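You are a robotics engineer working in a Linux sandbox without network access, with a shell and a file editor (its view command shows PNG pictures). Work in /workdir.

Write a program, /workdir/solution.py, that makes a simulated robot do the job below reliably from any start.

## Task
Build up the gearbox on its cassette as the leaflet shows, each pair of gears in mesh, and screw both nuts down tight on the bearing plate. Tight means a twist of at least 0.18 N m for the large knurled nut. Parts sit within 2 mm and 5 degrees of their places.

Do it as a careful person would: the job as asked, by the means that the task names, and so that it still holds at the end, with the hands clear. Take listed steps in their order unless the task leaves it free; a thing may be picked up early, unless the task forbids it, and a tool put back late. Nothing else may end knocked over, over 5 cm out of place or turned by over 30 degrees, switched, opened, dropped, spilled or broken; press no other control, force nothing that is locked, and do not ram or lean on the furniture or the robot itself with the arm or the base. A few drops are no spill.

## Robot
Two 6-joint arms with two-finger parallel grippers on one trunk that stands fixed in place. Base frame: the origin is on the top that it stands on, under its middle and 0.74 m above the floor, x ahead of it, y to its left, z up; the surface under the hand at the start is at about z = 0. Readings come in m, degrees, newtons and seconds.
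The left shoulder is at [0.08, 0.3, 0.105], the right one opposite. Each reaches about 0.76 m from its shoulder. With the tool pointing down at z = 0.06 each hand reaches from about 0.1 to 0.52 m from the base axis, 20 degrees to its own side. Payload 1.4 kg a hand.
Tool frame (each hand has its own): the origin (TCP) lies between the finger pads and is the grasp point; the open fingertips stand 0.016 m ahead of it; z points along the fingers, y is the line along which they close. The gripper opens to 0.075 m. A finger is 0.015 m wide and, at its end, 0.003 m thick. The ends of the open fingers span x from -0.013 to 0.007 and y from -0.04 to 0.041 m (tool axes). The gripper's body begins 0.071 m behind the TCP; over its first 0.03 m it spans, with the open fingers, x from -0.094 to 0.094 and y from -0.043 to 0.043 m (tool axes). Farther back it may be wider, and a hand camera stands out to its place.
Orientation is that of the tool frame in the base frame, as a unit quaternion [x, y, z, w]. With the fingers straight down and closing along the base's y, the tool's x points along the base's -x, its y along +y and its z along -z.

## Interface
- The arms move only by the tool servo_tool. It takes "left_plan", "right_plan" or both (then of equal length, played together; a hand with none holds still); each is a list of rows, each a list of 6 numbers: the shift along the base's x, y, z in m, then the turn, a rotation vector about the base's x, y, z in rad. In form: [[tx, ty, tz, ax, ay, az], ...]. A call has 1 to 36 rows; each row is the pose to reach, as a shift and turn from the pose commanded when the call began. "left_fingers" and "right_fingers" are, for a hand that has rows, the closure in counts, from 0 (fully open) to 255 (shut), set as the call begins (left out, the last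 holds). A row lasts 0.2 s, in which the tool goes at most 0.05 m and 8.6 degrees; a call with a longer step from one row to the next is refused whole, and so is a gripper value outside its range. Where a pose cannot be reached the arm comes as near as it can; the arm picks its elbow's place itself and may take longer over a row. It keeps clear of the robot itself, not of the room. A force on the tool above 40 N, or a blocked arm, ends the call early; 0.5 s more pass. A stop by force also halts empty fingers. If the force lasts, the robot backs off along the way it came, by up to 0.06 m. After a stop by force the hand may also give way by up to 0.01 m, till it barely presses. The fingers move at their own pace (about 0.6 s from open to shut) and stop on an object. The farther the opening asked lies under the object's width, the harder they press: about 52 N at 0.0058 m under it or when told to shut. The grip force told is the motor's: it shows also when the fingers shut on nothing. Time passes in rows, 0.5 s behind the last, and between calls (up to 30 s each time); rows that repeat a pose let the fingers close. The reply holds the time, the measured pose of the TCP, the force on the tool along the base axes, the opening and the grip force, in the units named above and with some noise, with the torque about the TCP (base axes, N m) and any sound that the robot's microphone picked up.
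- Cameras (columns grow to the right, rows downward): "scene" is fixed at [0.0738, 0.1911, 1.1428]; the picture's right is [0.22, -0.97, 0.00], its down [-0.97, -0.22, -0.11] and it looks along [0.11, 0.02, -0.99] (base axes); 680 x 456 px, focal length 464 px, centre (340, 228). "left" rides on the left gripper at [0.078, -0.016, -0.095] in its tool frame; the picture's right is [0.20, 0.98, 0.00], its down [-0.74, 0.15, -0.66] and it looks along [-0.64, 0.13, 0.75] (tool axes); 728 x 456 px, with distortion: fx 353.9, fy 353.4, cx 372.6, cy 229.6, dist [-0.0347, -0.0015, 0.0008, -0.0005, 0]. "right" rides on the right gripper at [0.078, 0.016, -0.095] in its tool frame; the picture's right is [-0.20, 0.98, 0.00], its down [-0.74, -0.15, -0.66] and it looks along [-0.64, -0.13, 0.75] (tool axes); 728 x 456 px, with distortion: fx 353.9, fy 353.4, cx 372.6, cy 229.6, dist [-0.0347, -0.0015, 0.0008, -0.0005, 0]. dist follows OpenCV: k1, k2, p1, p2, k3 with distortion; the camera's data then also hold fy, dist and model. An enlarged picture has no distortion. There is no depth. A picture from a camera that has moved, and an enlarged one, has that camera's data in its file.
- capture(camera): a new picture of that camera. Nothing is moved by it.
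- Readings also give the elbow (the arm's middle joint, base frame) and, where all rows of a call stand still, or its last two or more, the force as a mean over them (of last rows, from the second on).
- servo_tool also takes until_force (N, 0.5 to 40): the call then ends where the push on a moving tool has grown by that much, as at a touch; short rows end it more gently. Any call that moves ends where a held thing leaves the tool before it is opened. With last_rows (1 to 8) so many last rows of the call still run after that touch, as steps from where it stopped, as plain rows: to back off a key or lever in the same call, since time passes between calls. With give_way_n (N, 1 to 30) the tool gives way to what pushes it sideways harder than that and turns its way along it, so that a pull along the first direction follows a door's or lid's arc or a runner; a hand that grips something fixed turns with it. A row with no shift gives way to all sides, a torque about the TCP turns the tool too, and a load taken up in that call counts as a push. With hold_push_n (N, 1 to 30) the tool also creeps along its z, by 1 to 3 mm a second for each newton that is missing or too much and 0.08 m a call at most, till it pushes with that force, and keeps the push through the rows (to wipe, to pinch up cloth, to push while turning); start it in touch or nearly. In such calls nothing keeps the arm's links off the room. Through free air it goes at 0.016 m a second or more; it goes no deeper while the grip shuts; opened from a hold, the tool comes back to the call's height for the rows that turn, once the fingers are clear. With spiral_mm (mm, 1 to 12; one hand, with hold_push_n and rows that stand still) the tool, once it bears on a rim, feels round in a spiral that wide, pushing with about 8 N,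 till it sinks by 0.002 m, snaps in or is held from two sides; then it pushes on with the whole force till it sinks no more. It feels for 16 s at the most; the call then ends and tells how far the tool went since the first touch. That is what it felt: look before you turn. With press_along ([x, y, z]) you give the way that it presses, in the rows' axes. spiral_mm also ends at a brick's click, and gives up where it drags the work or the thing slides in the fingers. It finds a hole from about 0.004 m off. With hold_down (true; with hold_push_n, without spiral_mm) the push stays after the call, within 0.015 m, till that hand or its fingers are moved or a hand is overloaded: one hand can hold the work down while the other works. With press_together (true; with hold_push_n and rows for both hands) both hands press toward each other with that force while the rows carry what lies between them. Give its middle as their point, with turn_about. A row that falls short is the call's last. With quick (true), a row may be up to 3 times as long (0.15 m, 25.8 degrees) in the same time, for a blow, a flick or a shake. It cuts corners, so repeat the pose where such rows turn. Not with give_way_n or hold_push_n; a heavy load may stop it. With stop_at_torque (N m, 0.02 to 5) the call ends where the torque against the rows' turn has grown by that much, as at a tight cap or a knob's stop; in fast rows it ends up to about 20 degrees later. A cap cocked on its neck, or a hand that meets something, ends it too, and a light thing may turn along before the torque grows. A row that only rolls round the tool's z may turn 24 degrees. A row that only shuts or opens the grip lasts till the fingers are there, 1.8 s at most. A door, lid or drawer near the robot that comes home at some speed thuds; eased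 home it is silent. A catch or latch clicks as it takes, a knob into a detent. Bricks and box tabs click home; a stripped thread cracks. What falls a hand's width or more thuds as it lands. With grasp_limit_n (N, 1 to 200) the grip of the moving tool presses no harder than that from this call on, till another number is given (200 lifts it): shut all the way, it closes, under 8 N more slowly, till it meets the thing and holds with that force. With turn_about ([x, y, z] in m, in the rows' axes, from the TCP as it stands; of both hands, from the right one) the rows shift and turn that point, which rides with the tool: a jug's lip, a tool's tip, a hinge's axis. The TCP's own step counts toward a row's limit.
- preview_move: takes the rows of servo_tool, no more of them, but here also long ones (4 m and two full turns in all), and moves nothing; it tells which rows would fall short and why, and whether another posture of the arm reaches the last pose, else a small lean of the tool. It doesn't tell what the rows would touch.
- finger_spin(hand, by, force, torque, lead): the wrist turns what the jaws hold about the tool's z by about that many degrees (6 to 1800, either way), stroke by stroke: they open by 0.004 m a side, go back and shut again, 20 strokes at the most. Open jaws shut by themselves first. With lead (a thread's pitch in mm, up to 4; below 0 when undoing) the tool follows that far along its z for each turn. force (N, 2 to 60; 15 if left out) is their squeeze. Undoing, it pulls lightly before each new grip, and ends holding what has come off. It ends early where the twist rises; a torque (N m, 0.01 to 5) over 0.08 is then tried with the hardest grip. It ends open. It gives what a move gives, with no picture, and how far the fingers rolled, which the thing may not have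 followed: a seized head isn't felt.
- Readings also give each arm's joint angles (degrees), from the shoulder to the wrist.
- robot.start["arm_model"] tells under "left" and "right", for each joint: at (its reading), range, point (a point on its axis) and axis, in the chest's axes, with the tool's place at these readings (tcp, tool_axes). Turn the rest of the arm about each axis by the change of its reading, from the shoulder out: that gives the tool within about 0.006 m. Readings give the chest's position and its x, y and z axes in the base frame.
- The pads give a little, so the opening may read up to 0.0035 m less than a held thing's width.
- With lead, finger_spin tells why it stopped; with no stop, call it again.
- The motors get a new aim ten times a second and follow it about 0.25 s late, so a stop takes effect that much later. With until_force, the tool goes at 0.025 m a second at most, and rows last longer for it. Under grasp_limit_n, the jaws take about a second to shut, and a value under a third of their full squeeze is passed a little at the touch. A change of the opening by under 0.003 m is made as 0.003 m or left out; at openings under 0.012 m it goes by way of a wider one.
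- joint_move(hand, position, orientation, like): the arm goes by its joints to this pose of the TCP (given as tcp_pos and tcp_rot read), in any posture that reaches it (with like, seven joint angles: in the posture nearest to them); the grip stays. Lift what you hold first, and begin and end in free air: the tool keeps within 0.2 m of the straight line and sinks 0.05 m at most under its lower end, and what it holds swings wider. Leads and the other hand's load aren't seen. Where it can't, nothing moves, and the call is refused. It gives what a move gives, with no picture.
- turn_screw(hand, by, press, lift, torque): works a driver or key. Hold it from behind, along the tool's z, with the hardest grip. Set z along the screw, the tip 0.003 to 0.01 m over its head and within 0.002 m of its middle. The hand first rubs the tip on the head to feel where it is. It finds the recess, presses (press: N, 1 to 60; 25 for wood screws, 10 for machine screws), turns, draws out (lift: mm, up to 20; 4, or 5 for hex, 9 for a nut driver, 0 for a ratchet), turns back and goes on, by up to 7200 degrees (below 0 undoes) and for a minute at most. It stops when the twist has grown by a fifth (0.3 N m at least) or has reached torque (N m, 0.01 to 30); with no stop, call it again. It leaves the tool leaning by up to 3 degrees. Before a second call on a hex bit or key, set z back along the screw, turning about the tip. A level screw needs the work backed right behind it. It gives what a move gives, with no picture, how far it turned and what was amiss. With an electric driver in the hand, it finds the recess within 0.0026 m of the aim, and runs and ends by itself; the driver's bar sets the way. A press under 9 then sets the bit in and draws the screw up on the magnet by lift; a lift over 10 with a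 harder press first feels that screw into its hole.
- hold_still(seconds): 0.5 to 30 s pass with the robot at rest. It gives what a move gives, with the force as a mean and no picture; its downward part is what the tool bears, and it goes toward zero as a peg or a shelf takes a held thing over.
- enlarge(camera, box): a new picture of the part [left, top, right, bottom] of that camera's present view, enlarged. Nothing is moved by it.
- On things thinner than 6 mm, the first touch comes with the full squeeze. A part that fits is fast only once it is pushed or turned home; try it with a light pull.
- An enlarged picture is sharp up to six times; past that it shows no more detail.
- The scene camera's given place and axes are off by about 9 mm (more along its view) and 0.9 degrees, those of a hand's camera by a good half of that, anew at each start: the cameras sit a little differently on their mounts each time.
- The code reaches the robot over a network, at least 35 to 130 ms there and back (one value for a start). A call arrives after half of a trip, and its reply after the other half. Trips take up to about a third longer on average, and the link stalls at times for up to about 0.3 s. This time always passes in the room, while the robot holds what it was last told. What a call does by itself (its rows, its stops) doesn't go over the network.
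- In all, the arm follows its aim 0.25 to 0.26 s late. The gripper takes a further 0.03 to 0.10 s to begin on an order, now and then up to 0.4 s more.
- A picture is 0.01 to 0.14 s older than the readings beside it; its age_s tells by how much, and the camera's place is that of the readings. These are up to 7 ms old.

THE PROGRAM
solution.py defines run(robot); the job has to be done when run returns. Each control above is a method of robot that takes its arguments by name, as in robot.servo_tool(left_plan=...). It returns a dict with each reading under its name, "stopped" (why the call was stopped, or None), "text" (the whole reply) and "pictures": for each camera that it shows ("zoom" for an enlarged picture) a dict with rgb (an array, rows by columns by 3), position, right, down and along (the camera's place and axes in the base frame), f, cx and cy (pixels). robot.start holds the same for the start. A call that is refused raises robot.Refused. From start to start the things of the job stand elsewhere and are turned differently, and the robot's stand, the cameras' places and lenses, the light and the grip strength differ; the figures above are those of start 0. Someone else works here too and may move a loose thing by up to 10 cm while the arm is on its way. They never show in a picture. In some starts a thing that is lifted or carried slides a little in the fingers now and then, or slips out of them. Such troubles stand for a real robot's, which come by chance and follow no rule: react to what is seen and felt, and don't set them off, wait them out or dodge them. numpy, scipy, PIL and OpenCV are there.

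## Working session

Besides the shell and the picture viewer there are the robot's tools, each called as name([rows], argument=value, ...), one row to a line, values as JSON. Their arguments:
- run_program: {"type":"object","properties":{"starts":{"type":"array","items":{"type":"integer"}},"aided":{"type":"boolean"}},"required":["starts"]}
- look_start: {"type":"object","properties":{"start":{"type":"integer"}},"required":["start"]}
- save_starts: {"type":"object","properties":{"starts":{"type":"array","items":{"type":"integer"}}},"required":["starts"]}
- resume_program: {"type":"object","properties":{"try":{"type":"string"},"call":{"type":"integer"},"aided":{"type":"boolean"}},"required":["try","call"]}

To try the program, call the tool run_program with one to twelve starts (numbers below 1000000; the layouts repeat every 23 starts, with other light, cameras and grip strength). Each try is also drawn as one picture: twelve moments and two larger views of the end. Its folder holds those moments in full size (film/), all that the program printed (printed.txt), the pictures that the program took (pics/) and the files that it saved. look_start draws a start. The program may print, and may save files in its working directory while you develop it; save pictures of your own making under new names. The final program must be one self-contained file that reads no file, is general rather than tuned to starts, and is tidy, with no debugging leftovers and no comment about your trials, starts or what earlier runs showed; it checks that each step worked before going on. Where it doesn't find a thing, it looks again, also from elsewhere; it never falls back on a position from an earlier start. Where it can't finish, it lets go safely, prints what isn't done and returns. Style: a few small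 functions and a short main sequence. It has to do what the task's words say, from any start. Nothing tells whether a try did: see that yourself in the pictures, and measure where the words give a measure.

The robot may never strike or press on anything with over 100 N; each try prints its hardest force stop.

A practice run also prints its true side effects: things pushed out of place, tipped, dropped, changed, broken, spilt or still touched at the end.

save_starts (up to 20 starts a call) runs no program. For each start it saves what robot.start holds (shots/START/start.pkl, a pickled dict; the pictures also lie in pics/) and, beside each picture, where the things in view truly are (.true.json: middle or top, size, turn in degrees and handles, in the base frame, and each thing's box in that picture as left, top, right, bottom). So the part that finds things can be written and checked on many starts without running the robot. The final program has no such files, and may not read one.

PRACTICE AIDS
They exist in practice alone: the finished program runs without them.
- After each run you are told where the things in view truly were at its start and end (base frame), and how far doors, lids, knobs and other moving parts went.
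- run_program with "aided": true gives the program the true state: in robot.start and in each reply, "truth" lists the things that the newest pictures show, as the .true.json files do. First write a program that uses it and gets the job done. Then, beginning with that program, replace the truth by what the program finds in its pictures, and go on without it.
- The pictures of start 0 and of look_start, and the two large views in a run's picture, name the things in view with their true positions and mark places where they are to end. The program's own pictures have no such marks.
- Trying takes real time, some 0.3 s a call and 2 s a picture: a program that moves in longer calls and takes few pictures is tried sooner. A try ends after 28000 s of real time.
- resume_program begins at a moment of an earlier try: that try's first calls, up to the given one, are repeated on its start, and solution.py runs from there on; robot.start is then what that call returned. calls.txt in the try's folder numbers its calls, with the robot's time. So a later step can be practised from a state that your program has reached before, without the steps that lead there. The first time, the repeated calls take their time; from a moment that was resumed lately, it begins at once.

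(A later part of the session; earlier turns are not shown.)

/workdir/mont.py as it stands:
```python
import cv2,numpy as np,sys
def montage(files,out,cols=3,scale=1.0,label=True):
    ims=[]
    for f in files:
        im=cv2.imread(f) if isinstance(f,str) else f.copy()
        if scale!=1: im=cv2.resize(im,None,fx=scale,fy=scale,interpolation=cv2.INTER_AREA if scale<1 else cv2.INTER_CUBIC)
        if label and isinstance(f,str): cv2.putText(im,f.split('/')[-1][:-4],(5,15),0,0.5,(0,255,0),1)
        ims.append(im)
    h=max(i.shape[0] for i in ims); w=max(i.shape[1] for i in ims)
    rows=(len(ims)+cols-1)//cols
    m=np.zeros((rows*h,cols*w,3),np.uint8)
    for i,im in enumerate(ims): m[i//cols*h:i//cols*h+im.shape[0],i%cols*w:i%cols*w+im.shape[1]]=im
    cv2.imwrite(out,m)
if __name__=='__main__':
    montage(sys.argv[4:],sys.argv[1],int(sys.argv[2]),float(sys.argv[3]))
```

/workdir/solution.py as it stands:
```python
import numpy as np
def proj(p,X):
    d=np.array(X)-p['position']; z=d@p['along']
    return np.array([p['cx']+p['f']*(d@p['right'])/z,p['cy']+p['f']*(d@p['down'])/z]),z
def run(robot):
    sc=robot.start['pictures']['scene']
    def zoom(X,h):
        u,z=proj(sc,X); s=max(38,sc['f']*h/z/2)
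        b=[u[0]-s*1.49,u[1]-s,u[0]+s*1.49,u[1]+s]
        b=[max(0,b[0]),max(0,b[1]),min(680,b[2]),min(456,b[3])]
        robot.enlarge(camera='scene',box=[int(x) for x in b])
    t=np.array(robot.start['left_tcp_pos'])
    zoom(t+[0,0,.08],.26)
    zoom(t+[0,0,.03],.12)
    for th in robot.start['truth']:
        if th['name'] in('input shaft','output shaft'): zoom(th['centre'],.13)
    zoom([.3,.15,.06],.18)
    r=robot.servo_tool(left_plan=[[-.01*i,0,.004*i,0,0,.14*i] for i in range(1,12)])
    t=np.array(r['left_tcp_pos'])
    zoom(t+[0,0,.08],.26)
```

View /workdir/view/a.png

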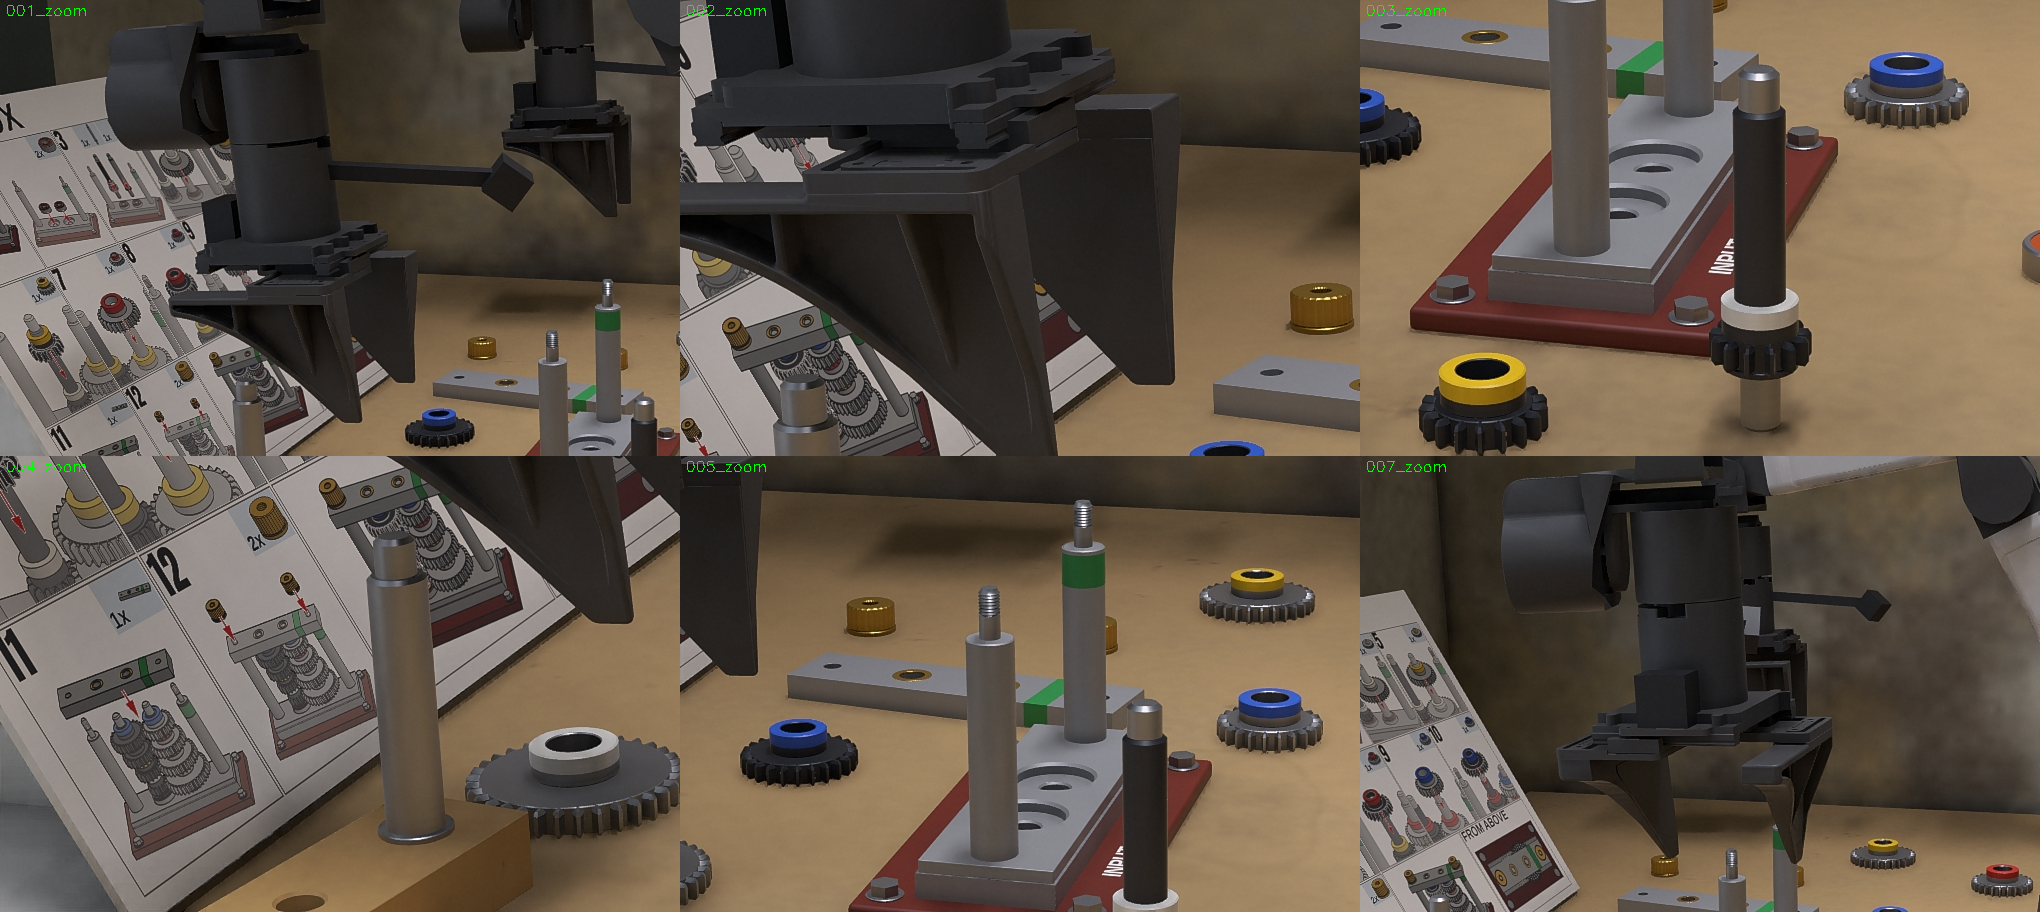

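```bash
mkdir -p /workdir/dev && cd /workdir/dev; cat > base0.py <<'E'
import numpy as np, pickle, time
import cv2
from scipy.spatial.transform import Rotation
def rot(v): return Rotation.from_rotvec(v).as_matrix()
def rotvec(R): return Rotation.from_matrix(R).as_rotvec()
def rx(a): c,s=np.cos(a),np.sin(a); return np.array([[1,0,0],[0,c,-s],[0,s,c]])
def ry(a): c,s=np.cos(a),np.sin(a); return np.array([[c,0,s],[0,1,0],[-s,0,c]])
def rz(a): c,s=np.cos(a),np.sin(a); return np.array([[c,-s,0],[s,c,0],[0,0,1]])
def pose(R=np.eye(3),p=(0,0,0)):
    T=np.eye(4); T[:3,:3]=R; T[:3,3]=p; return T
inv=np.linalg.inv
SIDE={'left':1,'right':-1}
L1,L2,CRANK,L3=.264,.2522,np.radians(13.75),.074
TOOL=np.array([.044,0,.1663])
LO=np.radians([-140,-88,2,-88,-88,-118]); HI=np.radians([140,118,175,88,88,118])
def fk(side,q):
    t=q[1]+q[2]+q[3]; e=q[1]+q[2]-CRANK
    r=.02+L1*np.sin(q[1])+L2*np.sin(e)+L3*np.sin(t)
    z=.105+L1*np.cos(q[1])+L2*np.cos(e)+L3*np.cos(t)
    R=rz(q[0])@ry(t)@rx(q[4])@rz(q[5])
    return pose(R,np.array([.06+r*np.cos(q[0]),.3*side+r*np.sin(q[0]),z])+R@TOOL)
def ik(side,T):
    R=T[:3,:3]; w=T[:3,3]-R@TOOL-[.06,.3*side,.105]
    yaw=np.arctan2(w[1],w[0]); M=rz(-yaw)@R
    a=-np.arcsin(M[1,2]); t=np.arctan2(M[0,2],M[2,2])%(2*np.pi); roll=np.arctan2(M[1,0],M[1,1])
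    r=np.hypot(w[0],w[1])-.02-L3*np.sin(t); z=w[2]-L3*np.cos(t)
    c=(r*r+z*z-L1*L1-L2*L2)/(2*L1*L2)
    if abs(c)>1: return None
    b=np.arccos(c); s=np.arctan2(r,z)-np.arctan2(L2*np.sin(b),L1+L2*c)
    return np.array([yaw,s,b+CRANK,t-s-b-CRANK,a,roll])
def margin(q):
    return -1 if q is None else min((q-LO).min(),(HI-q).min(),q[2]-CRANK-.25)
def joints(side,deg):
    d=np.radians(deg); return np.array([-side*d[0],d[1],d[3],d[4],side*(np.pi/2-d[5]),-side*d[6]])
def down(p,yaw=0,lean=0,heading=0):
    return pose(rz(heading)@ry(-lean)@rz(yaw-heading)@ry(np.pi),p)
LOG=[]
class Arm:
    def __init__(s,robot,name):
        s.robot,s.name,s.side=robot,name,SIDE[name]; s.take(robot.start); s.aim=s.T.copy()
    def take(s,r):
        s.r=r; n=s.name
        s.T=pose(Rotation.from_quat(r[n+'_tcp_rot']).as_matrix(),r[n+'_tcp_pos'])
        s.q=joints(s.side,r[n+'_joint angles']); s.F=np.array(r[n+'_ft_force']); s.width=r[n+'_grip_width']
    def play(s,poses,fingers=None,**k):
        for i in range(0,len(poses),36):
            ch=poses[i:i+36]
            rows=[[float(x) for x in (*(P[:3,3]-s.aim[:3,3]),*rotvec(P[:3,:3]@s.aim[:3,:3].T))] for P in ch]
            if fingers is not None: k[s.name+'_fingers']=int(fingers)
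            r=s.robot.servo_tool(**{s.name+'_plan':rows},**k); s.take(r)
            s.aim=ch[-1].copy()
            if r['stopped']:
                print('stopped',r['stopped']); s.aim=s.T.copy(); break
        return r
    def line(s,T,step=.025,turn=.12,A=None):
        A=s.aim if A is None else A
        d=T[:3,3]-A[:3,3]; w=rotvec(T[:3,:3]@A[:3,:3].T)
        n=int(np.ceil(max(np.linalg.norm(d)/step,np.linalg.norm(w)/turn,1)))
        return [pose(rot(w*i/n)@A[:3,:3],A[:3,3]+d*i/n) for i in range(1,n+1)]
    def arc(s,T):
        a,b=ik(s.side,s.aim),ik(s.side,T)
        for n in range(1,100):
            P=[fk(s.side,a+(b-a)*i/n) for i in range(n+1)]
            if all(np.linalg.norm(A[:3,3]-B[:3,3])<.035 and np.linalg.norm(rotvec(A[:3,:3]@B[:3,:3].T))<.13 for A,B in zip(P,P[1:])): return P[1:]
    def look(s,box=(0,0,728,456),tag=''):
        r=s.robot.enlarge(camera=s.name,box=[int(x) for x in box]); p=r['pictures']['zoom']
        LOG.append(dict(pic=p,q=s.q,T=s.T,aim=s.aim,hand=s.name,truth=r.get('truth'),tag=tag,width=s.width)); return p
def dump(): pickle.dump(LOG,open('log.pkl','wb'))
E
cat > t1.py <<'E'
def run(robot):
    a=Arm(robot,'left'); rng=np.random.default_rng(0)
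    out=open('out.txt','w')
    T0=down([.30,.2,.165],-.3,.1,-.3)
    a.play(a.line(down([.38,.295,.15],0,.1)))
    a.play(a.arc(T0))
    def err(): return np.r_[(a.T[:3,3]-a.aim[:3,3])*1e3,np.degrees(a.q-ik(1,a.aim))].round(2)
    for mode in ['none','slow','fast','circle']:
        E=[]
        for i in range(8):
            T=T0.copy(); T[:3,3]+=rng.uniform(-1,1,3)*[.01,.01,.004]
            q=ik(1,T); P=a.line(T)
            if mode=='slow':
                for k in range(8): P+=[fk(1,q+(-1)**k*(1-k/8)*np.radians([.8,.8,-.8,1.2,1.2,1.2]))]*2
            if mode=='fast':
                for k in range(14): P+=[fk(1,q+(-1)**k*(1-k/14)*np.radians([1,1,-1,1.5,1.5,1.5]))]
            if mode=='circle':
                for k in range(20): P+=[pose(T[:3,:3],T[:3,3]+.005*(1-k/20)*np.array([np.cos(k*1.571),np.sin(k*1.571),np.sin(k*1.571)*.6]))]
            a.play(P+[T]); E.append(err()); print(mode,E[-1].tolist(),a.F,file=out)
        print(mode,np.mean(E,0).round(2),np.std(E,0).round(2),file=out)
    for k in range(3):
        a.take(robot.hold_still(seconds=2)); print(err(),file=out)
    out.close()
E
cat base0.py t1.py > ../solution.py; python3 - <<'E'
from base0 import *
st=pickle.load(open('../shots/8/start.pkl','rb'))
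for h in SIDE:
    q=joints(SIDE[h],st[h+'_joint angles']); T=fk(SIDE[h],q)
    print(T[:3,3],st[h+'_tcp_pos'],Rotation.from_matrix(T[:3,:3]).as_quat().round(3),st[h+'_tcp_rot'],abs(ik(SIDE[h],T)-q).max())
print(np.degrees(ik(1,down([.30,.2,.165],-.3,.1,-.3))))
E
```

```text
[0.18909065 0.6278422  0.10407954] [0.1889, 0.6281, 0.1042] [-0.003  1.     0.003 -0.   ] [-0.004, 1.0, 0.003, -0.001] 3.3306690738754696e-16
[ 0.39791812 -0.29535245  0.11931273] [0.3978, -0.2954, 0.1193] [ 0.002  1.     0.003 -0.013] [0.002, 1.0, 0.003, -0.013] 4.440892098500626e-16
[-22.10643959   2.3125367   92.37832141  79.6005158   -0.49035478
  -4.89325727]
```

run_program(starts=[7], aided=true)

```text
start 7: the program ran to its end; ended at 121 s after 37 calls; force stops 0; side effects: none; picture: runs/008_start7/film.png
truly, at the start (base frame, m): ball bearing middle [0.213, 0.077, 0.005], turned -178.0 degrees; ball bearing middle [0.187, 0.273, 0.005], turned -10.0 degrees; input shaft middle [0.269, 0.276, 0.054], turned -60.0 degrees; output shaft middle [0.419, 0.247, 0.059], turned -123.0 degrees; white banded output gear middle [0.193, 0.166, 0.01], turned 27.0 degrees; yellow banded output gear middle [0.335, -0.134, 0.01], turned -174.0 degrees; yellow banded input gear middle [0.406, 0.164, 0.01], turned 168.0 degrees; red banded output gear middle [0.421, -0.025, 0.01], turned -127.0 degrees; red banded input gear middle [0.456, 0.461, 0.01], turned 146.0 degrees; blue banded output gear middle [0.321, -0.266, 0.01], turned 167.0 degrees; blue banded input gear middle [0.254, 0.491, 0.01], turned 2.0 degrees; bearing plate middle [0.214, -0.015, 0.006], turned 171.0 degrees; large knurled nut middle [0.436, 0.091, 0.008], turned -129.0 degrees; large knurled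 nut middle [0.469, -0.136, 0.008], turned 156.0 degrees; shaft block middle [0.434, 0.27, 0.012], turned -123.0 degrees; gearbox leaflet middle [0.631, 0.108, 0.133], turned -90.0 degrees
truly, at the end (base frame, m): ball bearing middle [0.213, 0.077, 0.005], turned -178.0 degrees; ball bearing middle [0.187, 0.273, 0.005], turned -10.0 degrees; input shaft middle [0.269, 0.276, 0.054], turned -60.0 degrees; output shaft middle [0.419, 0.247, 0.059], turned -123.0 degrees; white banded output gear middle [0.193, 0.166, 0.01], turned 27.0 degrees; yellow banded output gear middle [0.335, -0.134, 0.01], turned -174.0 degrees; yellow banded input gear middle [0.406, 0.164, 0.01], turned 168.0 degrees; red banded output gear middle [0.421, -0.025, 0.01], turned -127.0 degrees; red banded input gear middle [0.456, 0.461, 0.01], turned 146.0 degrees; blue banded output gear middle [0.321, -0.266, 0.01], turned 167.0 degrees; blue banded input gear middle [0.254, 0.491, 0.01], turned 2.0 degrees; bearing plate middle [0.214, -0.015, 0.006], turned 171.0 degrees; large knurled nut middle [0.436, 0.091, 0.008], turned -129.0 degrees; large knurled nut middle [0.469, -0.136, 0.008], turned 156.0 degrees; shaft block middle [0.434, 0.27, 0.012], turned -123.0 degrees; gearbox leaflet middle [0.631, 0.108, 0.133], turned -90.0 degrees
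```

```bash
cd /workdir; d=$(ls -d runs/* | tail -1); cat $d/out.txt
```

```text
none [0.26, -0.1, 2.17, 0.34, -0.13, -0.36, 0.3, 0.55, 0.23] [0.8 0.6 0.9]
none [2.07, -4.47, -0.9, -0.34, 0.63, -0.41, -0.41, 0.45, -0.65] [ 1.6 -1.4  0.6]
none [-4.83, -1.49, -0.15, -0.3, -0.59, 0.68, 0.12, 0.39, -0.31] [-1.8 -0.1 -1.6]
none [-5.1, -1.32, -0.62, -0.38, -0.45, 0.61, 0.37, 0.31, -0.38] [-1.7  0.8 -0.2]
none [-1.55, 1.33, -0.44, 0.25, -0.72, 0.9, -0.48, 0.4, 0.64] [-2.4  2.5 -2.5]
none [0.69, -2.56, 0.07, -0.28, 0.48, -0.44, 0.08, 0.2, -0.19] [ 1.4 -1.8  1.6]
none [-0.69, 1.25, 3.47, 0.3, -0.61, -0.18, 0.29, 0.35, 0.48] [ 0.   0.9 -0.1]
none [1.91, -2.11, -1.08, -0.06, 0.34, -0.11, -0.42, 0.28, -0.07] [ 0.7 -0.2  0.1]
none [-0.9  -1.18  0.32 -0.06 -0.13  0.09 -0.02  0.37 -0.03] [2.6  1.84 1.52 0.29 0.51 0.51 0.34 0.1  0.42]
slow [-0.01, 0.03, -0.98, 0.16, 0.08, 0.09, -0.06, 0.22, 0.15] [ 0.   0.  -0.1]
slow [-0.92, 0.09, -1.0, 0.03, 0.08, 0.11, 0.13, 0.25, 0.13] [ 0.6 -0.3 -0.2]
slow [-0.27, -0.08, -0.88, 0.03, 0.04, 0.14, -0.07, 0.2, 0.12] [ 0.3  0.8 -1.2]
slow [-0.13, -0.11, -0.68, -0.01, 0.08, 0.02, 0.01, 0.05, 0.07] [ 0.4 -0.3 -0.1]
slow [0.98, -0.09, -0.37, 0.17, 0.24, -0.15, -0.07, 0.15, 0.07] [0.2 0.2 0.9]
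slow [0.44, -0.33, -0.47, 0.05, 0.03, 0.13, -0.15, 0.09, 0.04] [ 0.  -0.3  0.1]
slow [-0.09, -0.06, -0.93, 0.06, 0.16, 0.18, -0.14, 0.24, 0.24] [-1.2  1.2 -1.2]
slow [-0.01, 0.26, 0.21, 0.12, 0.11, -0.15, 0.14, 0.23, 0.3] [0.9 0.4 0.6]
slow [-0.   -0.04 -0.64  0.08  0.1   0.05 -0.03  0.18  0.14] [0.51 0.16 0.39 0.06 0.06 0.12 0.1  0.07 0.08]
fast [-0.18, -0.35, -0.6, -0.02, 0.03, 0.06, -0.07, 0.13, -0.03] [-1.2 -0.2 -0.4]
fast [-0.29, 0.67, -0.37, 0.08, -0.03, 0.18, 0.07, 0.09, -0.03] [-0.4  0.3 -0.8]
fast [-0.52, 0.89, -0.5, 0.05, 0.06, 0.15, 0.08, -0.06, -0.07] [-0.6  0.2 -0.7]
fast [-0.63, 0.29, -0.22, 0.04, 0.06, 0.12, 0.13, 0.14, 0.03] [-0.9  0.   0.1]
fast [0.71, -0.17, -0.23, 0.16, 0.17, -0.11, 0.04, 0.22, 0.14] [ 0.6 -0.7 -0.2]
fast [0.09, -0.17, -0.28, 0.12, 0.08, -0.01, 0.04, 0.15, 0.01] [0.  0.4 0.3]
fast [0.11, 0.66, -0.42, 0.09, 0.05, 0.06, 0.01, 0.07, 0.08] [0.  1.6 0. ]
fast [-0.41, 0.12, -0.42, 0.13, 0.07, 0.08, 0.06, 0.2, 0.21] [-0.3 -0.1  0.6]
fast [-0.14  0.24 -0.38  0.08  0.06  0.07  0.04  0.12  0.04] [0.41 0.43 0.12 0.05 0.05 0.09 0.05 0.08 0.09]
circle [0.39, 0.41, -0.4, 0.19, 0.15, 0.02, 0.04, 0.03, 0.08] [ 1.  -0.2 -0.3]
circle [-0.3, 0.3, -0.66, 0.17, 0.14, 0.06, 0.1, 0.16, 0.16] [-0.1 -0.9  0.3]
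circle [-0.48, 0.3, -1.06, 0.1, 0.12, 0.18, 0.01, 0.14, -0.02] [-0.6  0.9 -0.2]
circle [-0.55, 0.01, -0.59, 0.1, 0.06, 0.17, 0.07, 0.18, 0.09] [0.3 0.4 0.1]
circle [-0.29, 0.21, -0.79, 0.06, 0.05, 0.12, 0.04, 0.12, 0.05] [-0.4  1.2  0. ]
circle [-0.44, 0.4, -1.43, 0.15, 0.12, 0.18, 0.01, 0.26, 0.14] [ 1.2  0.  -0.5]
circle [0.05, 1.34, 0.18, 0.17, -0.09, 0.06, 0.06, -0.04, 0.07] [1.2 0.5 0.3]
circle [-0.17, 0.78, -0.56, 0.11, 0.12, 0.07, 0.03, -0.04, 0.0] [1.1 0.7 0.9]
circle [-0.22  0.47 -0.66  0.13  0.08  0.11  0.04  0.1   0.07] [0.29 0.39 0.44 0.04 0.07 0.06 0.03 0.1  0.06]
[-0.27  0.78 -0.66  0.11  0.12  0.07  0.03 -0.04  0.  ]
[-0.27  0.78 -0.66  0.11  0.12  0.07  0.03 -0.04  0.  ]
[-0.27  0.78 -0.66  0.11  0.12  0.07  0.03 -0.04  0.  ]
```

```bash
cd /workdir/dev; cat >> base0.py <<'E'
def cam_mount(st,h):
    p=st['pictures'][h]; T=pose(Rotation.from_quat(st[h+'_tcp_rot']).as_matrix(),st[h+'_tcp_pos'])
    return inv(T)@pose(np.c_[p['right'],p['down'],p['along']],p['position'])
def wiggle(a,T):
    return [pose(T[:3,:3],T[:3,3]+.005*(1-k/16)*np.array([np.cos(k*1.571),np.sin(k*1.571),np.sin(k*1.571)*.6])) for k in range(16)]+[T]
def view_pose(a,M,X,R,uv,d):
    ray=np.array([(uv[0]-370)/329,(uv[1]-229)/329,1]); ray*=d/np.linalg.norm(ray)
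    return pose(R,np.array(X)-R@(M[:3,:3]@ray+M[:3,3]))
def box_around(a,M,X,size):
    c=inv(a.T@M)@np.r_[X,1]; u=372.6+354*c[0]/c[2]; v=229.6+354*c[1]/c[2]; h=min(228,max(38,354*size/c[2]/2)); w=h*1.6
    u=np.clip(u,w,728-w); v=np.clip(v,h,456-h); return [u-w,v-h,u+w,v+h]
E
cat > t2.py <<'E'
def run(robot):
    rng=np.random.default_rng(1)
    for name in ('left','right'):
        a=Arm(robot,name); M=cam_mount(robot.start,name); s=a.side
        a.play(a.line(down([.38,.295*s,.17],0,.2)))
        home=down([.3,.3*s,.21],0,.3); a.play(a.arc(home))
        n=0; X=[.31,.11,.03]
        for tr in range(200000):
            if n==(26 if s>0 else 10): break
            R=rot(np.r_[rng.normal(0,.25,2),0])@down([0,0,0],rng.uniform(-2.2,2.2),0)[:3,:3]
            T=view_pose(a,M,X,R,(370+rng.uniform(-100,100),rng.uniform(70,110)),rng.uniform(.22,.34))
            q=ik(s,T)
            if margin(q)<.04 or T[2,3]<.17 or T[0,3]>.40 or T[0,3]<.17 or (T@[-.09,0,-.05,1])[0]>.48 or (T@[-.09,0,-.05,1])[2]<.17 or np.hypot(*(T@M)[:2,3])<.16: continue
            P=a.arc(T)
            if min(p[2,3] for p in P)<.165 or min(np.hypot(*(p@M)[:2,3]) for p in P)<.14: continue
            a.play(P+(wiggle(a,T) if n%2 else [T])); a.take(robot.hold_still(seconds=.5)); n+=1
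            a.look(box_around(a,M,X,.2),'cassette')
        a.play(a.arc(home))
    dump()
E
cat base0.py t2.py > ../solution.py
```

```text
(no output)
```

run_program(starts=[7], aided=true)

```text
start 7: the program ran to its end; ended at 207 s after 117 calls; force stops 0; side effects: none; picture: runs/009_start7/film.png
truly, at the start (base frame, m): ball bearing middle [0.213, 0.077, 0.005], turned -178.0 degrees; ball bearing middle [0.187, 0.273, 0.005], turned -10.0 degrees; input shaft middle [0.269, 0.276, 0.054], turned -60.0 degrees; output shaft middle [0.419, 0.247, 0.059], turned -123.0 degrees; white banded output gear middle [0.193, 0.166, 0.01], turned 27.0 degrees; yellow banded output gear middle [0.335, -0.134, 0.01], turned -174.0 degrees; yellow banded input gear middle [0.406, 0.164, 0.01], turned 168.0 degrees; red banded output gear middle [0.421, -0.025, 0.01], turned -127.0 degrees; red banded input gear middle [0.456, 0.461, 0.01], turned 146.0 degrees; blue banded output gear middle [0.321, -0.266, 0.01], turned 167.0 degrees; blue banded input gear middle [0.254, 0.491, 0.01], turned 2.0 degrees; bearing plate middle [0.214, -0.015, 0.006], turned 171.0 degrees; large knurled nut middle [0.436, 0.091, 0.008], turned -129.0 degrees; large knurled nut middle [0.469, -0.136, 0.008], turned 156.0 degrees; shaft block middle [0.434, 0.27, 0.012], turned -123.0 degrees; gearbox leaflet middle [0.631, 0.108, 0.133], turned -90.0 degrees
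truly, at the end (base frame, m): ball bearing middle [0.213, 0.077, 0.005], turned -178.0 degrees; ball bearing middle [0.187, 0.273, 0.005], turned -10.0 degrees; input shaft middle [0.269, 0.276, 0.054], turned -60.0 degrees; output shaft middle [0.419, 0.247, 0.059], turned -123.0 degrees; white banded output gear middle [0.193, 0.166, 0.01], turned 27.0 degrees; yellow banded output gear middle [0.335, -0.134, 0.01], turned -174.0 degrees; yellow banded input gear middle [0.406, 0.164, 0.01], turned 168.0 degrees; red banded output gear middle [0.421, -0.025, 0.01], turned -127.0 degrees; red banded input gear middle [0.456, 0.461, 0.01], turned 146.0 degrees; blue banded output gear middle [0.321, -0.266, 0.01], turned 167.0 degrees; blue banded input gear middle [0.254, 0.491, 0.01], turned 2.0 degrees; bearing plate middle [0.214, -0.015, 0.006], turned 171.0 degrees; large knurled nut middle [0.436, 0.091, 0.008], turned -129.0 degrees; large knurled nut middle [0.469, -0.136, 0.008], turned 156.0 degrees; shaft block middle [0.434, 0.27, 0.012], turned -123.0 degrees; blue relay middle [0.294, 0.558, 0.022], turned -90.0 degrees
```

```bash
cd /workdir; d=$(ls -d runs/* | tail -1); python3 mont.py view/a.png 6 0.42 $d/pics/*zoom.png
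```

```text
(no output)
```

View /workdir/view/a.png

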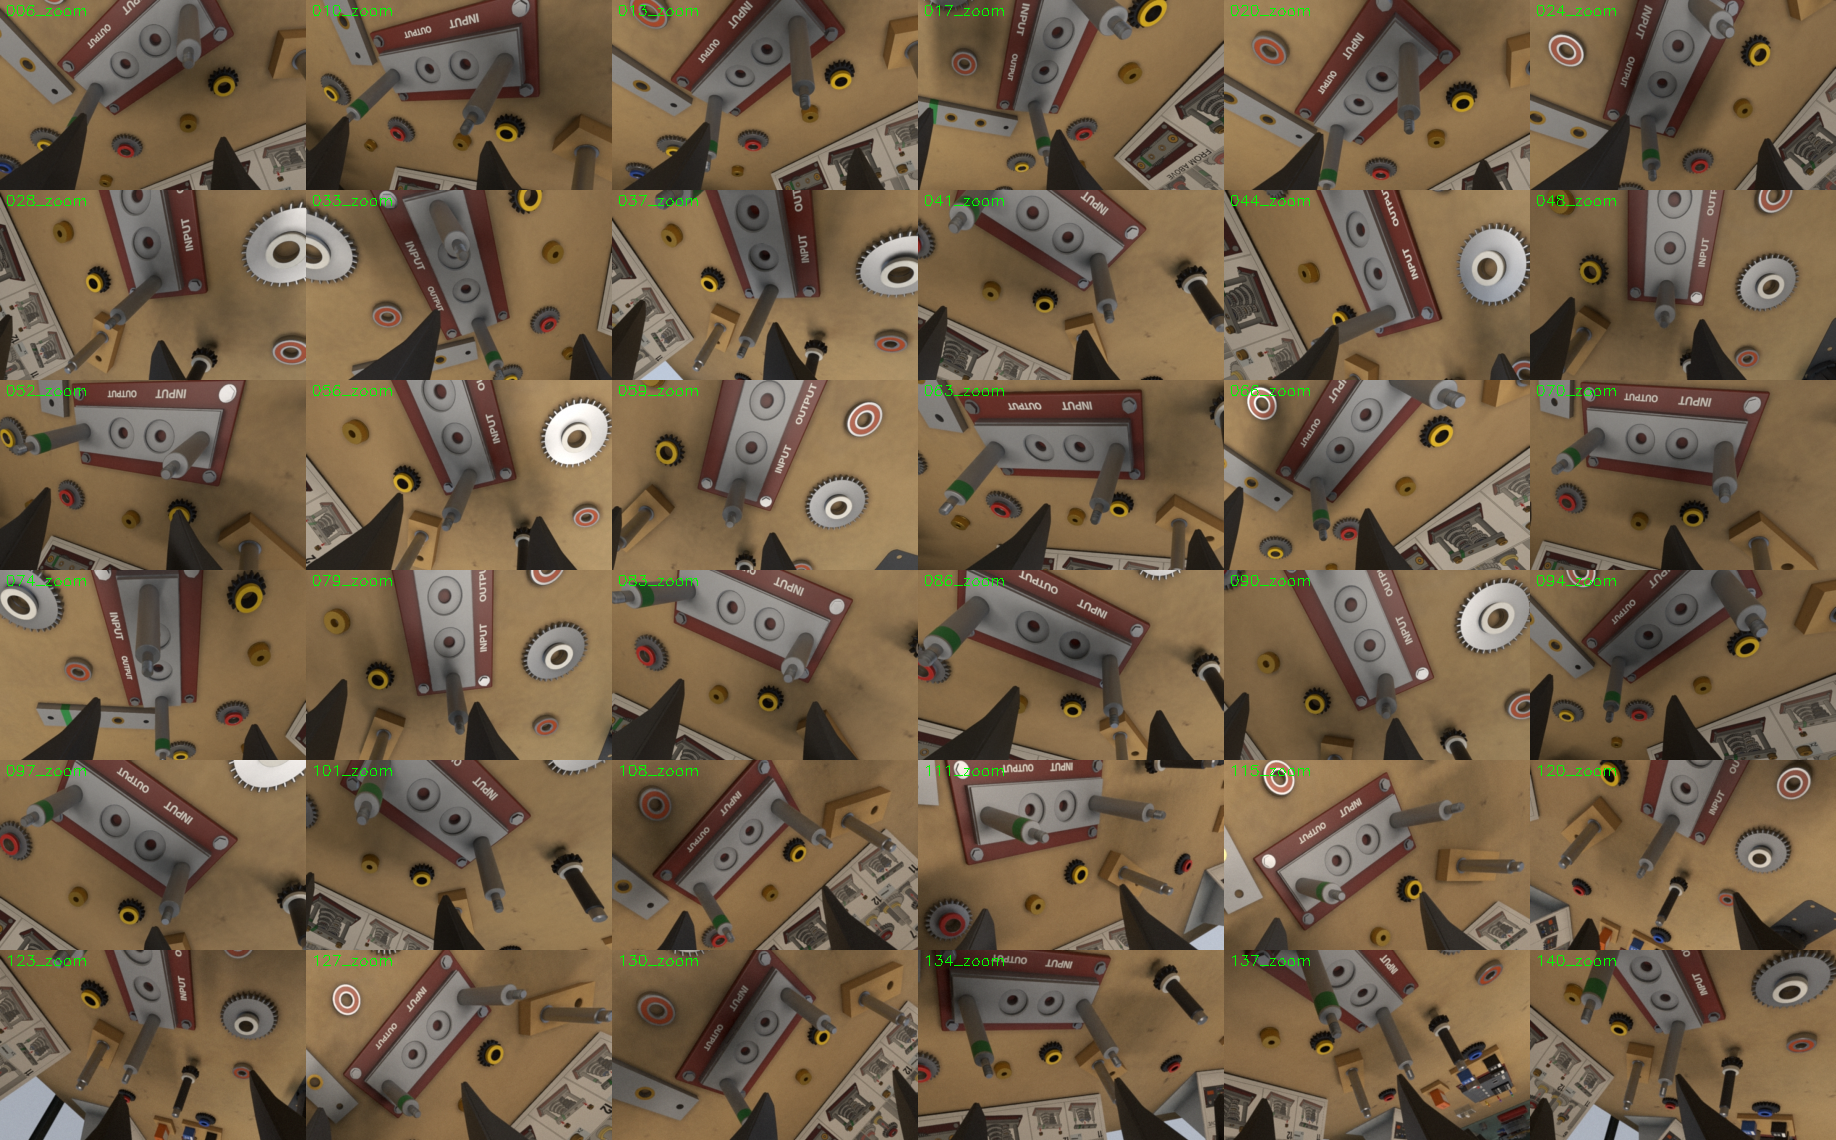

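```bash
cd /workdir/dev; cat > m1.py <<'E'
import json,numpy as np
np.set_printoptions(precision=1,suppress=True)
def cam(f):
    d=json.load(open(f)); return {k:np.array(v) for k,v in d.items()}
def ray(c,u,v): return c['along']+c['right']*(u-c['cx'])/c['f']+c['down']*(v-c['cy'])/c['f']
def at(c,u,v,z): r=ray(c,u,v); return c['position']+r*(z-c['position'][2])/r[2]
c=cam('../runs/004_start0/pics/005_zoom.json')
A,B=at(c,255,197,.022),at(c,368,224,.022); o=(A+B)/2; ex=(B-A)/np.linalg.norm(B-A); ey=np.cross([0,0,1],ex)
print(o*1e3,ex,np.linalg.norm(B-A)*1e3)
for n,u,v,z in [('c',116,48,8),('c',577,157,8),('c',524,397,8),('c',57,284,8),('bolt',136,78,14),('bolt',544,176,14),('bolt',501,363,14),('bolt',91,264,14),('bar',130,103,22),('bar',99,231,22),('bar',510,328,22),('stud',156,113,138),('stud',536,205,138),('seat',212,197,22),('seat',298,197,22),('hole',237,200,16),('hole',271,200,16),('brg',586,390,10),('brg',664,390,10),('foot',149,170,22),('foot',494,255,22)]:
    p=at(c,u,v,z/1e3)-o; print(n,round(p@ex*1e3,1),round(p@ey*1e3,1))
# side view: heights over a known foot
def height(c,foot,uv):
    r=ray(c,*uv); t=((foot[:2]-c['position'][:2])@r[:2])/(r[:2]@r[:2]); return (c['position']+t*r)[2]*1e3, t/c['f']*1e3
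c=cam('../runs/007_start38/pics/003_zoom.json'); f=at(c,401,423,0); print(f*1e3)
for n,uv in [('top',(399,71)),('chamf',(399,79)),('j',(399,109)),('sh',(399,114)),('hubtop',(400,298)),('band',(400,319)),('teethtop',(400,335)),('teethbot',(400,366))]: print(n,height(c,f,uv))
f=at(c,51,329,0)
print('red',height(c,f,(51,309)))
f=at(c,129,297,.0075); print('bar',height(c,f,(130,272)),height(c,f,(133,256)))
c=cam('../runs/007_start38/pics/005_zoom.json'); f=at(c,315,396,.023)
for n,uv in [('shoulder',(310,182)),('top',(309,133))]: print(n,height(c,f,uv))
f=at(c,405,281,.023)
for n,uv in [('shoulder',(404,91)),('g1',(404,96)),('g0',(404,126)),('top',(403,46))]: print(n,height(c,f,uv))
E
python3 m1.py
```

```text
[295.7 165.3  22. ] [-0. -1.  0.] 46.021661303904764
c -91.7 49.0
c 99.1 49.2
c 99.9 -50.6
c -91.9 -50.3
bolt -80.6 37.5
bolt 87.3 37.1
bolt 87.3 -40.4
bolt -80.3 -40.2
bar -80.1 25.2
bar -79.9 -27.9
bar 86.9 -27.3
stud -64.3 -1.7
stud 74.8 -2.2
seat -39.6 -4.0
seat -6.4 4.0
hole -29.7 -1.7
hole -16.5 1.5
brg 123.0 -42.4
brg 153.2 -35.1
foot -66.4 0.7
foot 74.3 -0.3
[218.4 301.2   0. ]
top (np.float64(105.97824287092993), np.float64(0.2774277127533232))
chamf (np.float64(103.64731478609762), np.float64(0.277636717941611))
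j (np.float64(94.87497446375475), np.float64(0.27842329139178307))
sh (np.float64(93.40808421490682), np.float64(0.2785548191424395))
hubtop (np.float64(38.45226484507014), np.float64(0.2834770305246061))
band (np.float64(32.05572210282137), np.float64(0.284050479444669))
teethtop (np.float64(27.164774613151145), np.float64(0.2844889474628966))
teethbot (np.float64(17.645481108690632), np.float64(0.28534233025017675))
red (np.float64(6.640914002247644), np.float64(0.3087772940679529))
bar (np.float64(15.817741737762125), np.float64(0.31044155950549857)) (np.float64(21.109234619156314), np.float64(0.30997833658368334))
shoulder (np.float64(104.77550203368602), np.float64(0.3580199820065221))
top (np.float64(122.95873297255008), np.float64(0.356092163899073))
shoulder (np.float64(104.78946028092328), np.float64(0.40863753466534386))
g1 (np.float64(102.68050368531712), np.float64(0.40886079562509586))
g0 (np.float64(89.97821389158867), np.float64(0.41020549688591273))
top (np.float64(123.66427602744234), np.float64(0.4066437090531328))
```

```bash
cd /workdir/dev; cat > vis0.py <<'E'
from base0 import *
class Shape:
    """mm. rods (x,y,r,z0,z1), boxes (x0,x1,y0,y1,z0,z1), rings (x,y,r,z), lines (p,q)"""
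    def __init__(s,rods=(),boxes=(),rings=(),lines=(),step=1.5):
        s.rods=np.array(rods,float).reshape(-1,5)/1e3; s.boxes=np.array(boxes,float).reshape(-1,6)/1e3
        P,D,I=[],[],[]
        for i,(x,y,r,z) in enumerate(rings):
            a=np.linspace(0,2*np.pi,max(16,int(2*np.pi*round(r)/step)),endpoint=False)
            P.append(np.c_[x+r*np.cos(a),y+r*np.sin(a),z+0*a]); D.append(np.c_[-np.sin(a),np.cos(a),0*a]); I+=[('ring',i)]*len(a)
        for i,(p,q) in enumerate(lines):
            p,q=np.array(p,float),np.array(q,float); L=np.linalg.norm(q-p); t=np.linspace(.04,.96,max(2,int(round(L,-1)/step/1.5)))[:,None]
            P.append(p+t*(q-p)); D.append(0*t+(q-p)/L); I+=[('line',i)]*len(t)
        s.P,s.D,s.I=np.vstack(P)/1e3,np.vstack(D),I
    def edges(s,eye):
        P,D=[s.P],[s.D]
        for x,y,r,z0,z1 in s.rods:
            d=eye[:2]-[x,y]; a=np.arctan2(d[1],d[0]); b=np.arccos(min(1,r/np.hypot(*d)))
            z=np.linspace(z0+.001,z1-.001,max(2,int(round(z1-z0,2)/.002)))
            for k in(a-b,a+b): P.append(np.c_[x+r*np.cos(k)+0*z,y+r*np.sin(k)+0*z,z]); D.append(np.tile([0,0,1.],(len(z),1)))
        return np.vstack(P),np.vstack(D)
    def hides(s,P,eye,m=-.0003):
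        d=eye-P; d[np.abs(d)<1e-9]=1e-9; hid=np.zeros(len(P),bool)
        for x,y,r,z0,z1 in s.rods:
            o=P[:,:2]-[x,y]; A=(d[:,:2]**2).sum(1); B=(o*d[:,:2]).sum(1); w=B*B-A*((o*o).sum(1)-(r+m)**2); q=np.sqrt(np.maximum(w,0))
            t=np.sort([(z0-m-P[:,2])/d[:,2],(z1+m-P[:,2])/d[:,2]],0)
            hid|=np.maximum(np.maximum((-B-q)/A,t[0]),0)<np.minimum(np.minimum((-B+q)/A,t[1]),1)
        for b in s.boxes:
            t=np.sort([(b[::2]-m-P)/d,(b[1::2]+m-P)/d],0)
            hid|=np.maximum(t[0].max(1),0)<np.minimum(t[1].min(1),1)
        return hid
def rect(x0,x1,y0,y1,z):
    c=[(x0,y0,z),(x1,y0,z),(x1,y1,z),(x0,y1,z)]; return list(zip(c,c[1:]+c[:1]))
def apply(T,P): return P@T[:3,:3].T+T[:3,3]
class Pic:
    def __init__(s,p):
        s.rgb=p['rgb']; s.f,s.c=p['f'],np.array([p['cx'],p['cy']]); s.h,s.w=s.rgb.shape[:2]
        s.C=pose(np.c_[p['right'],p['down'],p['along']],p['position'])
        s.g=cv2.GaussianBlur(np.sqrt(s.rgb.astype(np.float32)+10),(0,0),1.0)
    def px(s,P): return s.f*P[...,:2]/P[...,2:]+s.c
    def at(s,im,u): return cv2.remap(im,u[...,0].astype(np.float32),u[...,1].astype(np.float32),cv2.INTER_LINEAR,borderMode=cv2.BORDER_REPLICATE)
    def samples(s,shape,T):
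        eye=inv(T)[:3,3]; P,D=shape.edges(eye); ok=~shape.hides(P,eye)
        X=apply(T,P); u=s.px(X); t=s.px(X+1e-4*D@T[:3,:3].T)-u; t/=np.linalg.norm(t,axis=1)[:,None]+1e-12
        ok&=(X[:,2]>.02)&(u[:,0]>3)&(u[:,0]<s.w-4)&(u[:,1]>3)&(u[:,1]<s.h-4)
        return ok,X,u,np.c_[-t[:,1],t[:,0]]
    def search(s,u,n,reach):
        k=np.arange(-int(reach)-2,int(reach)+3); U=u[:,None]+k[None,:,None]*n[:,None]; t=np.c_[n[:,1],-n[:,0]][:,None]*1.5
        v=(s.at(s.g,U)+s.at(s.g,U+t)+s.at(s.g,U-t))/3; g=np.linalg.norm(v[:,2:]-v[:,:-2],axis=2)
        a,b,c=g[:,:-2],g[:,1:-1],g[:,2:]
        off=k[2:-2]+np.clip((a-c)/(2*(a-2*b+c)-1e-9),-.5,.5)
        return off,np.where((b>=a)&(b>c),b,0)
def match(pic,u,n,sig):
    off,g=pic.search(u,n,2.5*sig+1); g=g*g/(g*g+.5**2)
    w=g*np.exp(-off**2/(2*sig*sig)); i=w.argmax(1); r=np.arange(len(u)); return off[r,i],w[r,i]
def jac(pic,X,n,o):
    G=np.c_[n,-(n*X[:,:2]).sum(1)/X[:,2]]*(pic.f/X[:,2])[:,None]
    return np.c_[G,np.cross(X-o,G)]
def fit(pic,shape,T,sigs=(12,8,6,4,3,2,1.5,1,1),prior=(.02,.1)):
    T=T.copy()
    for sig in sigs:
        for it in range(3):
            ok,X,u,n=pic.samples(shape,T); X,u,n=X[ok],u[ok],n[ok]
            r,w=match(pic,u,n,sig); J=jac(pic,X,n,T[:3,3]); H=J.T@(J*w[:,None])
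            d=np.linalg.solve(H+np.diag([1/prior[0]**2]*3+[1/prior[1]**2]*3)*sig*sig*10,J.T@(w*r))
            T=pose(rot(d[3:])@T[:3,:3],T[:3,3]+d[:3])
    return T,H,w.mean()
def slide(pic,shape,T,reach=90):
    ok,X,u,n=pic.samples(shape,T); u,n=u[ok][::2],n[ok][::2]
    g=cv2.resize(cv2.GaussianBlur(pic.g,(0,0),2),None,fx=.25,fy=.25,interpolation=cv2.INTER_AREA)
    gx,gy=cv2.Sobel(g,-1,1,0)/8,cv2.Sobel(g,-1,0,1)/8
    k=np.arange(-reach,reach+1,4.); S=np.stack(np.meshgrid(k,k),-1).reshape(-1,2)
    U=(u[None]+S[:,None]+.5)/4-.5
    e=np.linalg.norm(pic.at(gx,U)*n[:,0,None]+pic.at(gy,U)*n[:,1,None],axis=2); e2=np.linalg.norm(pic.at(gx,U)*n[:,1,None]-pic.at(gy,U)*n[:,0,None],axis=2)
    sc=((e-e2)/(e+e2+.3)).mean(1); b=S[sc.argmax()]
    return pose(rot([-b[1]/pic.f,b[0]/pic.f,0]))@T
def draw(pic,shape,T,im=None,col=(0,255,0),k=1):
    if im is None: im=cv2.resize(pic.rgb[...,::-1].copy(),None,fx=k,fy=k,interpolation=cv2.INTER_CUBIC)
    ok,X,u,n=pic.samples(shape,T)
    for p in (u[ok]+.5)*k-.5: cv2.circle(im,(int(round(p[0])),int(round(p[1]))),0 if k==1 and 0 else 1,col,-1)
    return im
E
cat > m2.py <<'E'
from vis0 import *
import sys; sys.path.append('..'); from mont import montage
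np.set_printoptions(precision=2,suppress=True,linewidth=150)
G=dict(bx0=-92,bx1=100,by=50,bz=8,x0=-80,x1=88,y=26,z=22,zl=17,p0=-66,p1=74,pr=9,sh=108,sr=4,top=128,tr=3,seat=17.,hole=7,fz=16,g0=93,g1=106,s=23,wr=7,wx0=-80,wx1=88,wy=39,tc=126)
def cassette(g):
    globals().update(g)
    return Shape(rods=[(p,0,pr,z,sh) for p in(p0,p1)]+[(p,0,sr,sh,tc) for p in(p0,p1)],boxes=[(bx0,bx1,-by,by,0,bz),(x0,x1,-y,y,bz,z)],
      rings=[(p,0,pr,sh) for p in(p0,p1)]+[(p,0,pr,z) for p in(p0,p1)]+[(p,0,tr,top) for p in(p0,p1)]+[(p1,0,pr,g0),(p1,0,pr,g1)]+[(a,0,seat,z) for a in(-s,s)]+[(a,b,wr,bz+1) for a in(wx0,wx1) for b in(-wy,wy)],
      lines=rect(bx0,bx1,-by,by,bz)+rect(bx0,bx1,-by,by,0)+rect(x0,x1,-y,y,z)+rect(x0,x1,-y,y,bz))
if __name__=='__main__':
    L=pickle.load(open('../runs/009_start7/log.pkl','rb')); S=cassette(G); ims=[]; Ts=[]
    for l in L:
        pic=Pic(l['pic']); best=None
        for yaw in(-95,-90,-85):
            T=inv(pic.C)@pose(rz(np.radians(yaw)),[.305,.115,0]); T=slide(pic,S,T); T,H,sc=fit(pic,S,T)
            if best is None or sc>best[2]: best=T,H,sc
        T,H,sc=best; W=pic.C@T; print(l['hand'],round(sc,2),W[:3,3]*1e3,np.degrees(rotvec(W[:3,:3]@rz(np.pi/2))),np.degrees(l['q']).round()); ims.append(draw(pic,S,T)); Ts.append(T)
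    pickle.dump(Ts,open('Ts.pkl','wb')); montage([ims[i] for i in(1,12,15,28)],'../view/a.png',2)
E
time python3 m2.py
```

```text
left 0.61 [306.91  90.97   7.7 ] [-2.99 -0.46  0.8 ] [-30.   9.  78.  85.   8.  18.]
left 0.54 [313.15  97.08  11.48] [-2.58 -1.31  0.7 ] [-13.  -4.  99.  75.  30.  15.]
left 0.49 [307.39  90.93   8.57] [-3.17 -0.9   0.24] [-31. -16. 102.  71.   3.  22.]
left 0.58 [301.62  93.75   4.27] [-3.71  0.26  0.56] [-51.  -8.  99.  76.   3.  40.]
left 0.56 [310.66  93.02   9.41] [-3.14 -1.    0.81] [-24. -13.  98.  77.   8.  34.]
left 0.68 [302.07  91.98   2.81] [-3.33 -0.03  1.02] [-47.  10.  80.  85. -11.  25.]
left 0.65 [311.38  89.23  14.36] [-3.46  0.2   0.24] [-34. -33. 115.  63.  -6. -89.]
left 0.59 [304.74  94.72   6.6 ] [-3.56 -0.15  0.51] [-42. -12. 102.  67.  -6.  68.]
left 0.55 [308.13  87.31   7.39] [-3.63  0.67  0.57] [ -48.  -12.  107.   65.  -20. -102.]
left 0.56 [309.54  85.51   7.82] [-3.01 -0.27  0.93] [-36.  10.  74.  85.  -2. -56.]
left 0.57 [315.96  98.29  17.35] [-2.15  0.36  0.27] [ -4. -50. 130.  74.  23. -62.]
left 0.62 [320.87  95.75  14.59] [-2.61 -0.83  0.78] [-12.  -5. 103.  72.  13. -95.]
left 0.66 [313.92  99.01  11.4 ] [-2.25 -0.8   1.33] [-12.  14.  83.  83.  31.   2.]
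left 0.62 [317.19  90.99  11.12] [-3.06 -0.32  0.9 ] [-26. -12. 103.  77.   3. -87.]
left 0.66 [319.9   91.97  14.54] [-2.87 -0.51  0.88] [ -22.   -6.   91.   80.    3. -115.]
left 0.55 [313.9   91.27  12.12] [-2.87 -1.7   0.63] [-18. -14. 103.  76.   7.  -6.]
left 0.58 [299.84  92.66   3.01] [-3.14 -0.03  0.95] [-52.  12.  79.  85.  -1.  15.]
left 0.59 [310.41  90.62  10.93] [-2.88 -0.88  0.82] [-26.   8.  78.  83.  19. -17.]
left 0.65 [312.19  99.1    8.74] [-3.1  -1.05  1.08] [-21.  -3.  91.  81.  16.  78.]
left 0.68 [318.74  91.89  11.78] [-2.71 -0.54  0.98] [-21.   6.  90.  78.   9. -90.]
left 0.7 [316.05  94.97  11.4 ] [-2.36 -0.96  1.14] [-14.   9.  87.  80.  20. -22.]
left 0.58 [312.18  88.27   8.54] [-2.79 -0.92  1.24] [-34.   3.  88.  85.  -2. -48.]
left 0.64 [319.51  93.49  13.34] [-2.61 -0.7   1.17] [-14.   5.  84.  82.  18. -64.]
left 0.58 [303.33  92.67   6.12] [-3.14 -0.46  0.94] [-43.   7.  85.  79.   8.  12.]
left 0.58 [312.73  89.72  13.39] [-2.89 -0.96  0.71] [-25.  -6.  86.  80.  16. -44.]
left 0.58 [308.33  85.57   6.4 ] [-3.08 -0.29  0.98] [-41.  15.  74.  82.  -6. -64.]
right 0.25 [318.23  81.4    6.54] [-2.83 -1.83  3.73] [66. 13. 73. 74. 14. 87.]
right 0.65 [309.32  98.1  -19.67] [-2.04  3.54  1.93] [ 30.  32.  56.  84. -34.  19.]
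right 0.68 [306.42  94.45 -22.76] [-2.52  3.45  2.02] [ 32.  24.  68.  82. -33.  47.]
right 0.64 [325.2   81.02 -26.49] [-4.41  1.72  2.21] [ 62.  15.  64.  77.   2. -62.]
right 0.58 [338.17  87.39 -25.59] [-5.04  0.73  2.65] [ 71.  11.  81.  65.   9. -34.]
right 0.65 [310.12  79.87 -31.55] [-4.09  2.69  2.34] [ 45.  14.  72.  83. -15.  78.]
right 0.26 [327.26  84.21   5.42] [-6.22 -7.39  2.12] [65. 22. 60. 72. 17. 90.]
right 0.56 [327.38  77.1  -29.27] [-4.9   0.98  2.33] [55. 13. 72. 72.  0. 29.]
right 0.59 [317.09  92.48 -28.13] [-3.42  2.9   2.07] [ 41.  15.  74.  68. -18. -14.]
right 0.4 [339.14  80.48 -32.24] [-2.5  -1.23  1.62] [ 66.   7.  84.  62.  20. -12.]
real	0m24.343s
user	0m24.370s
sys	0m1.425s
```

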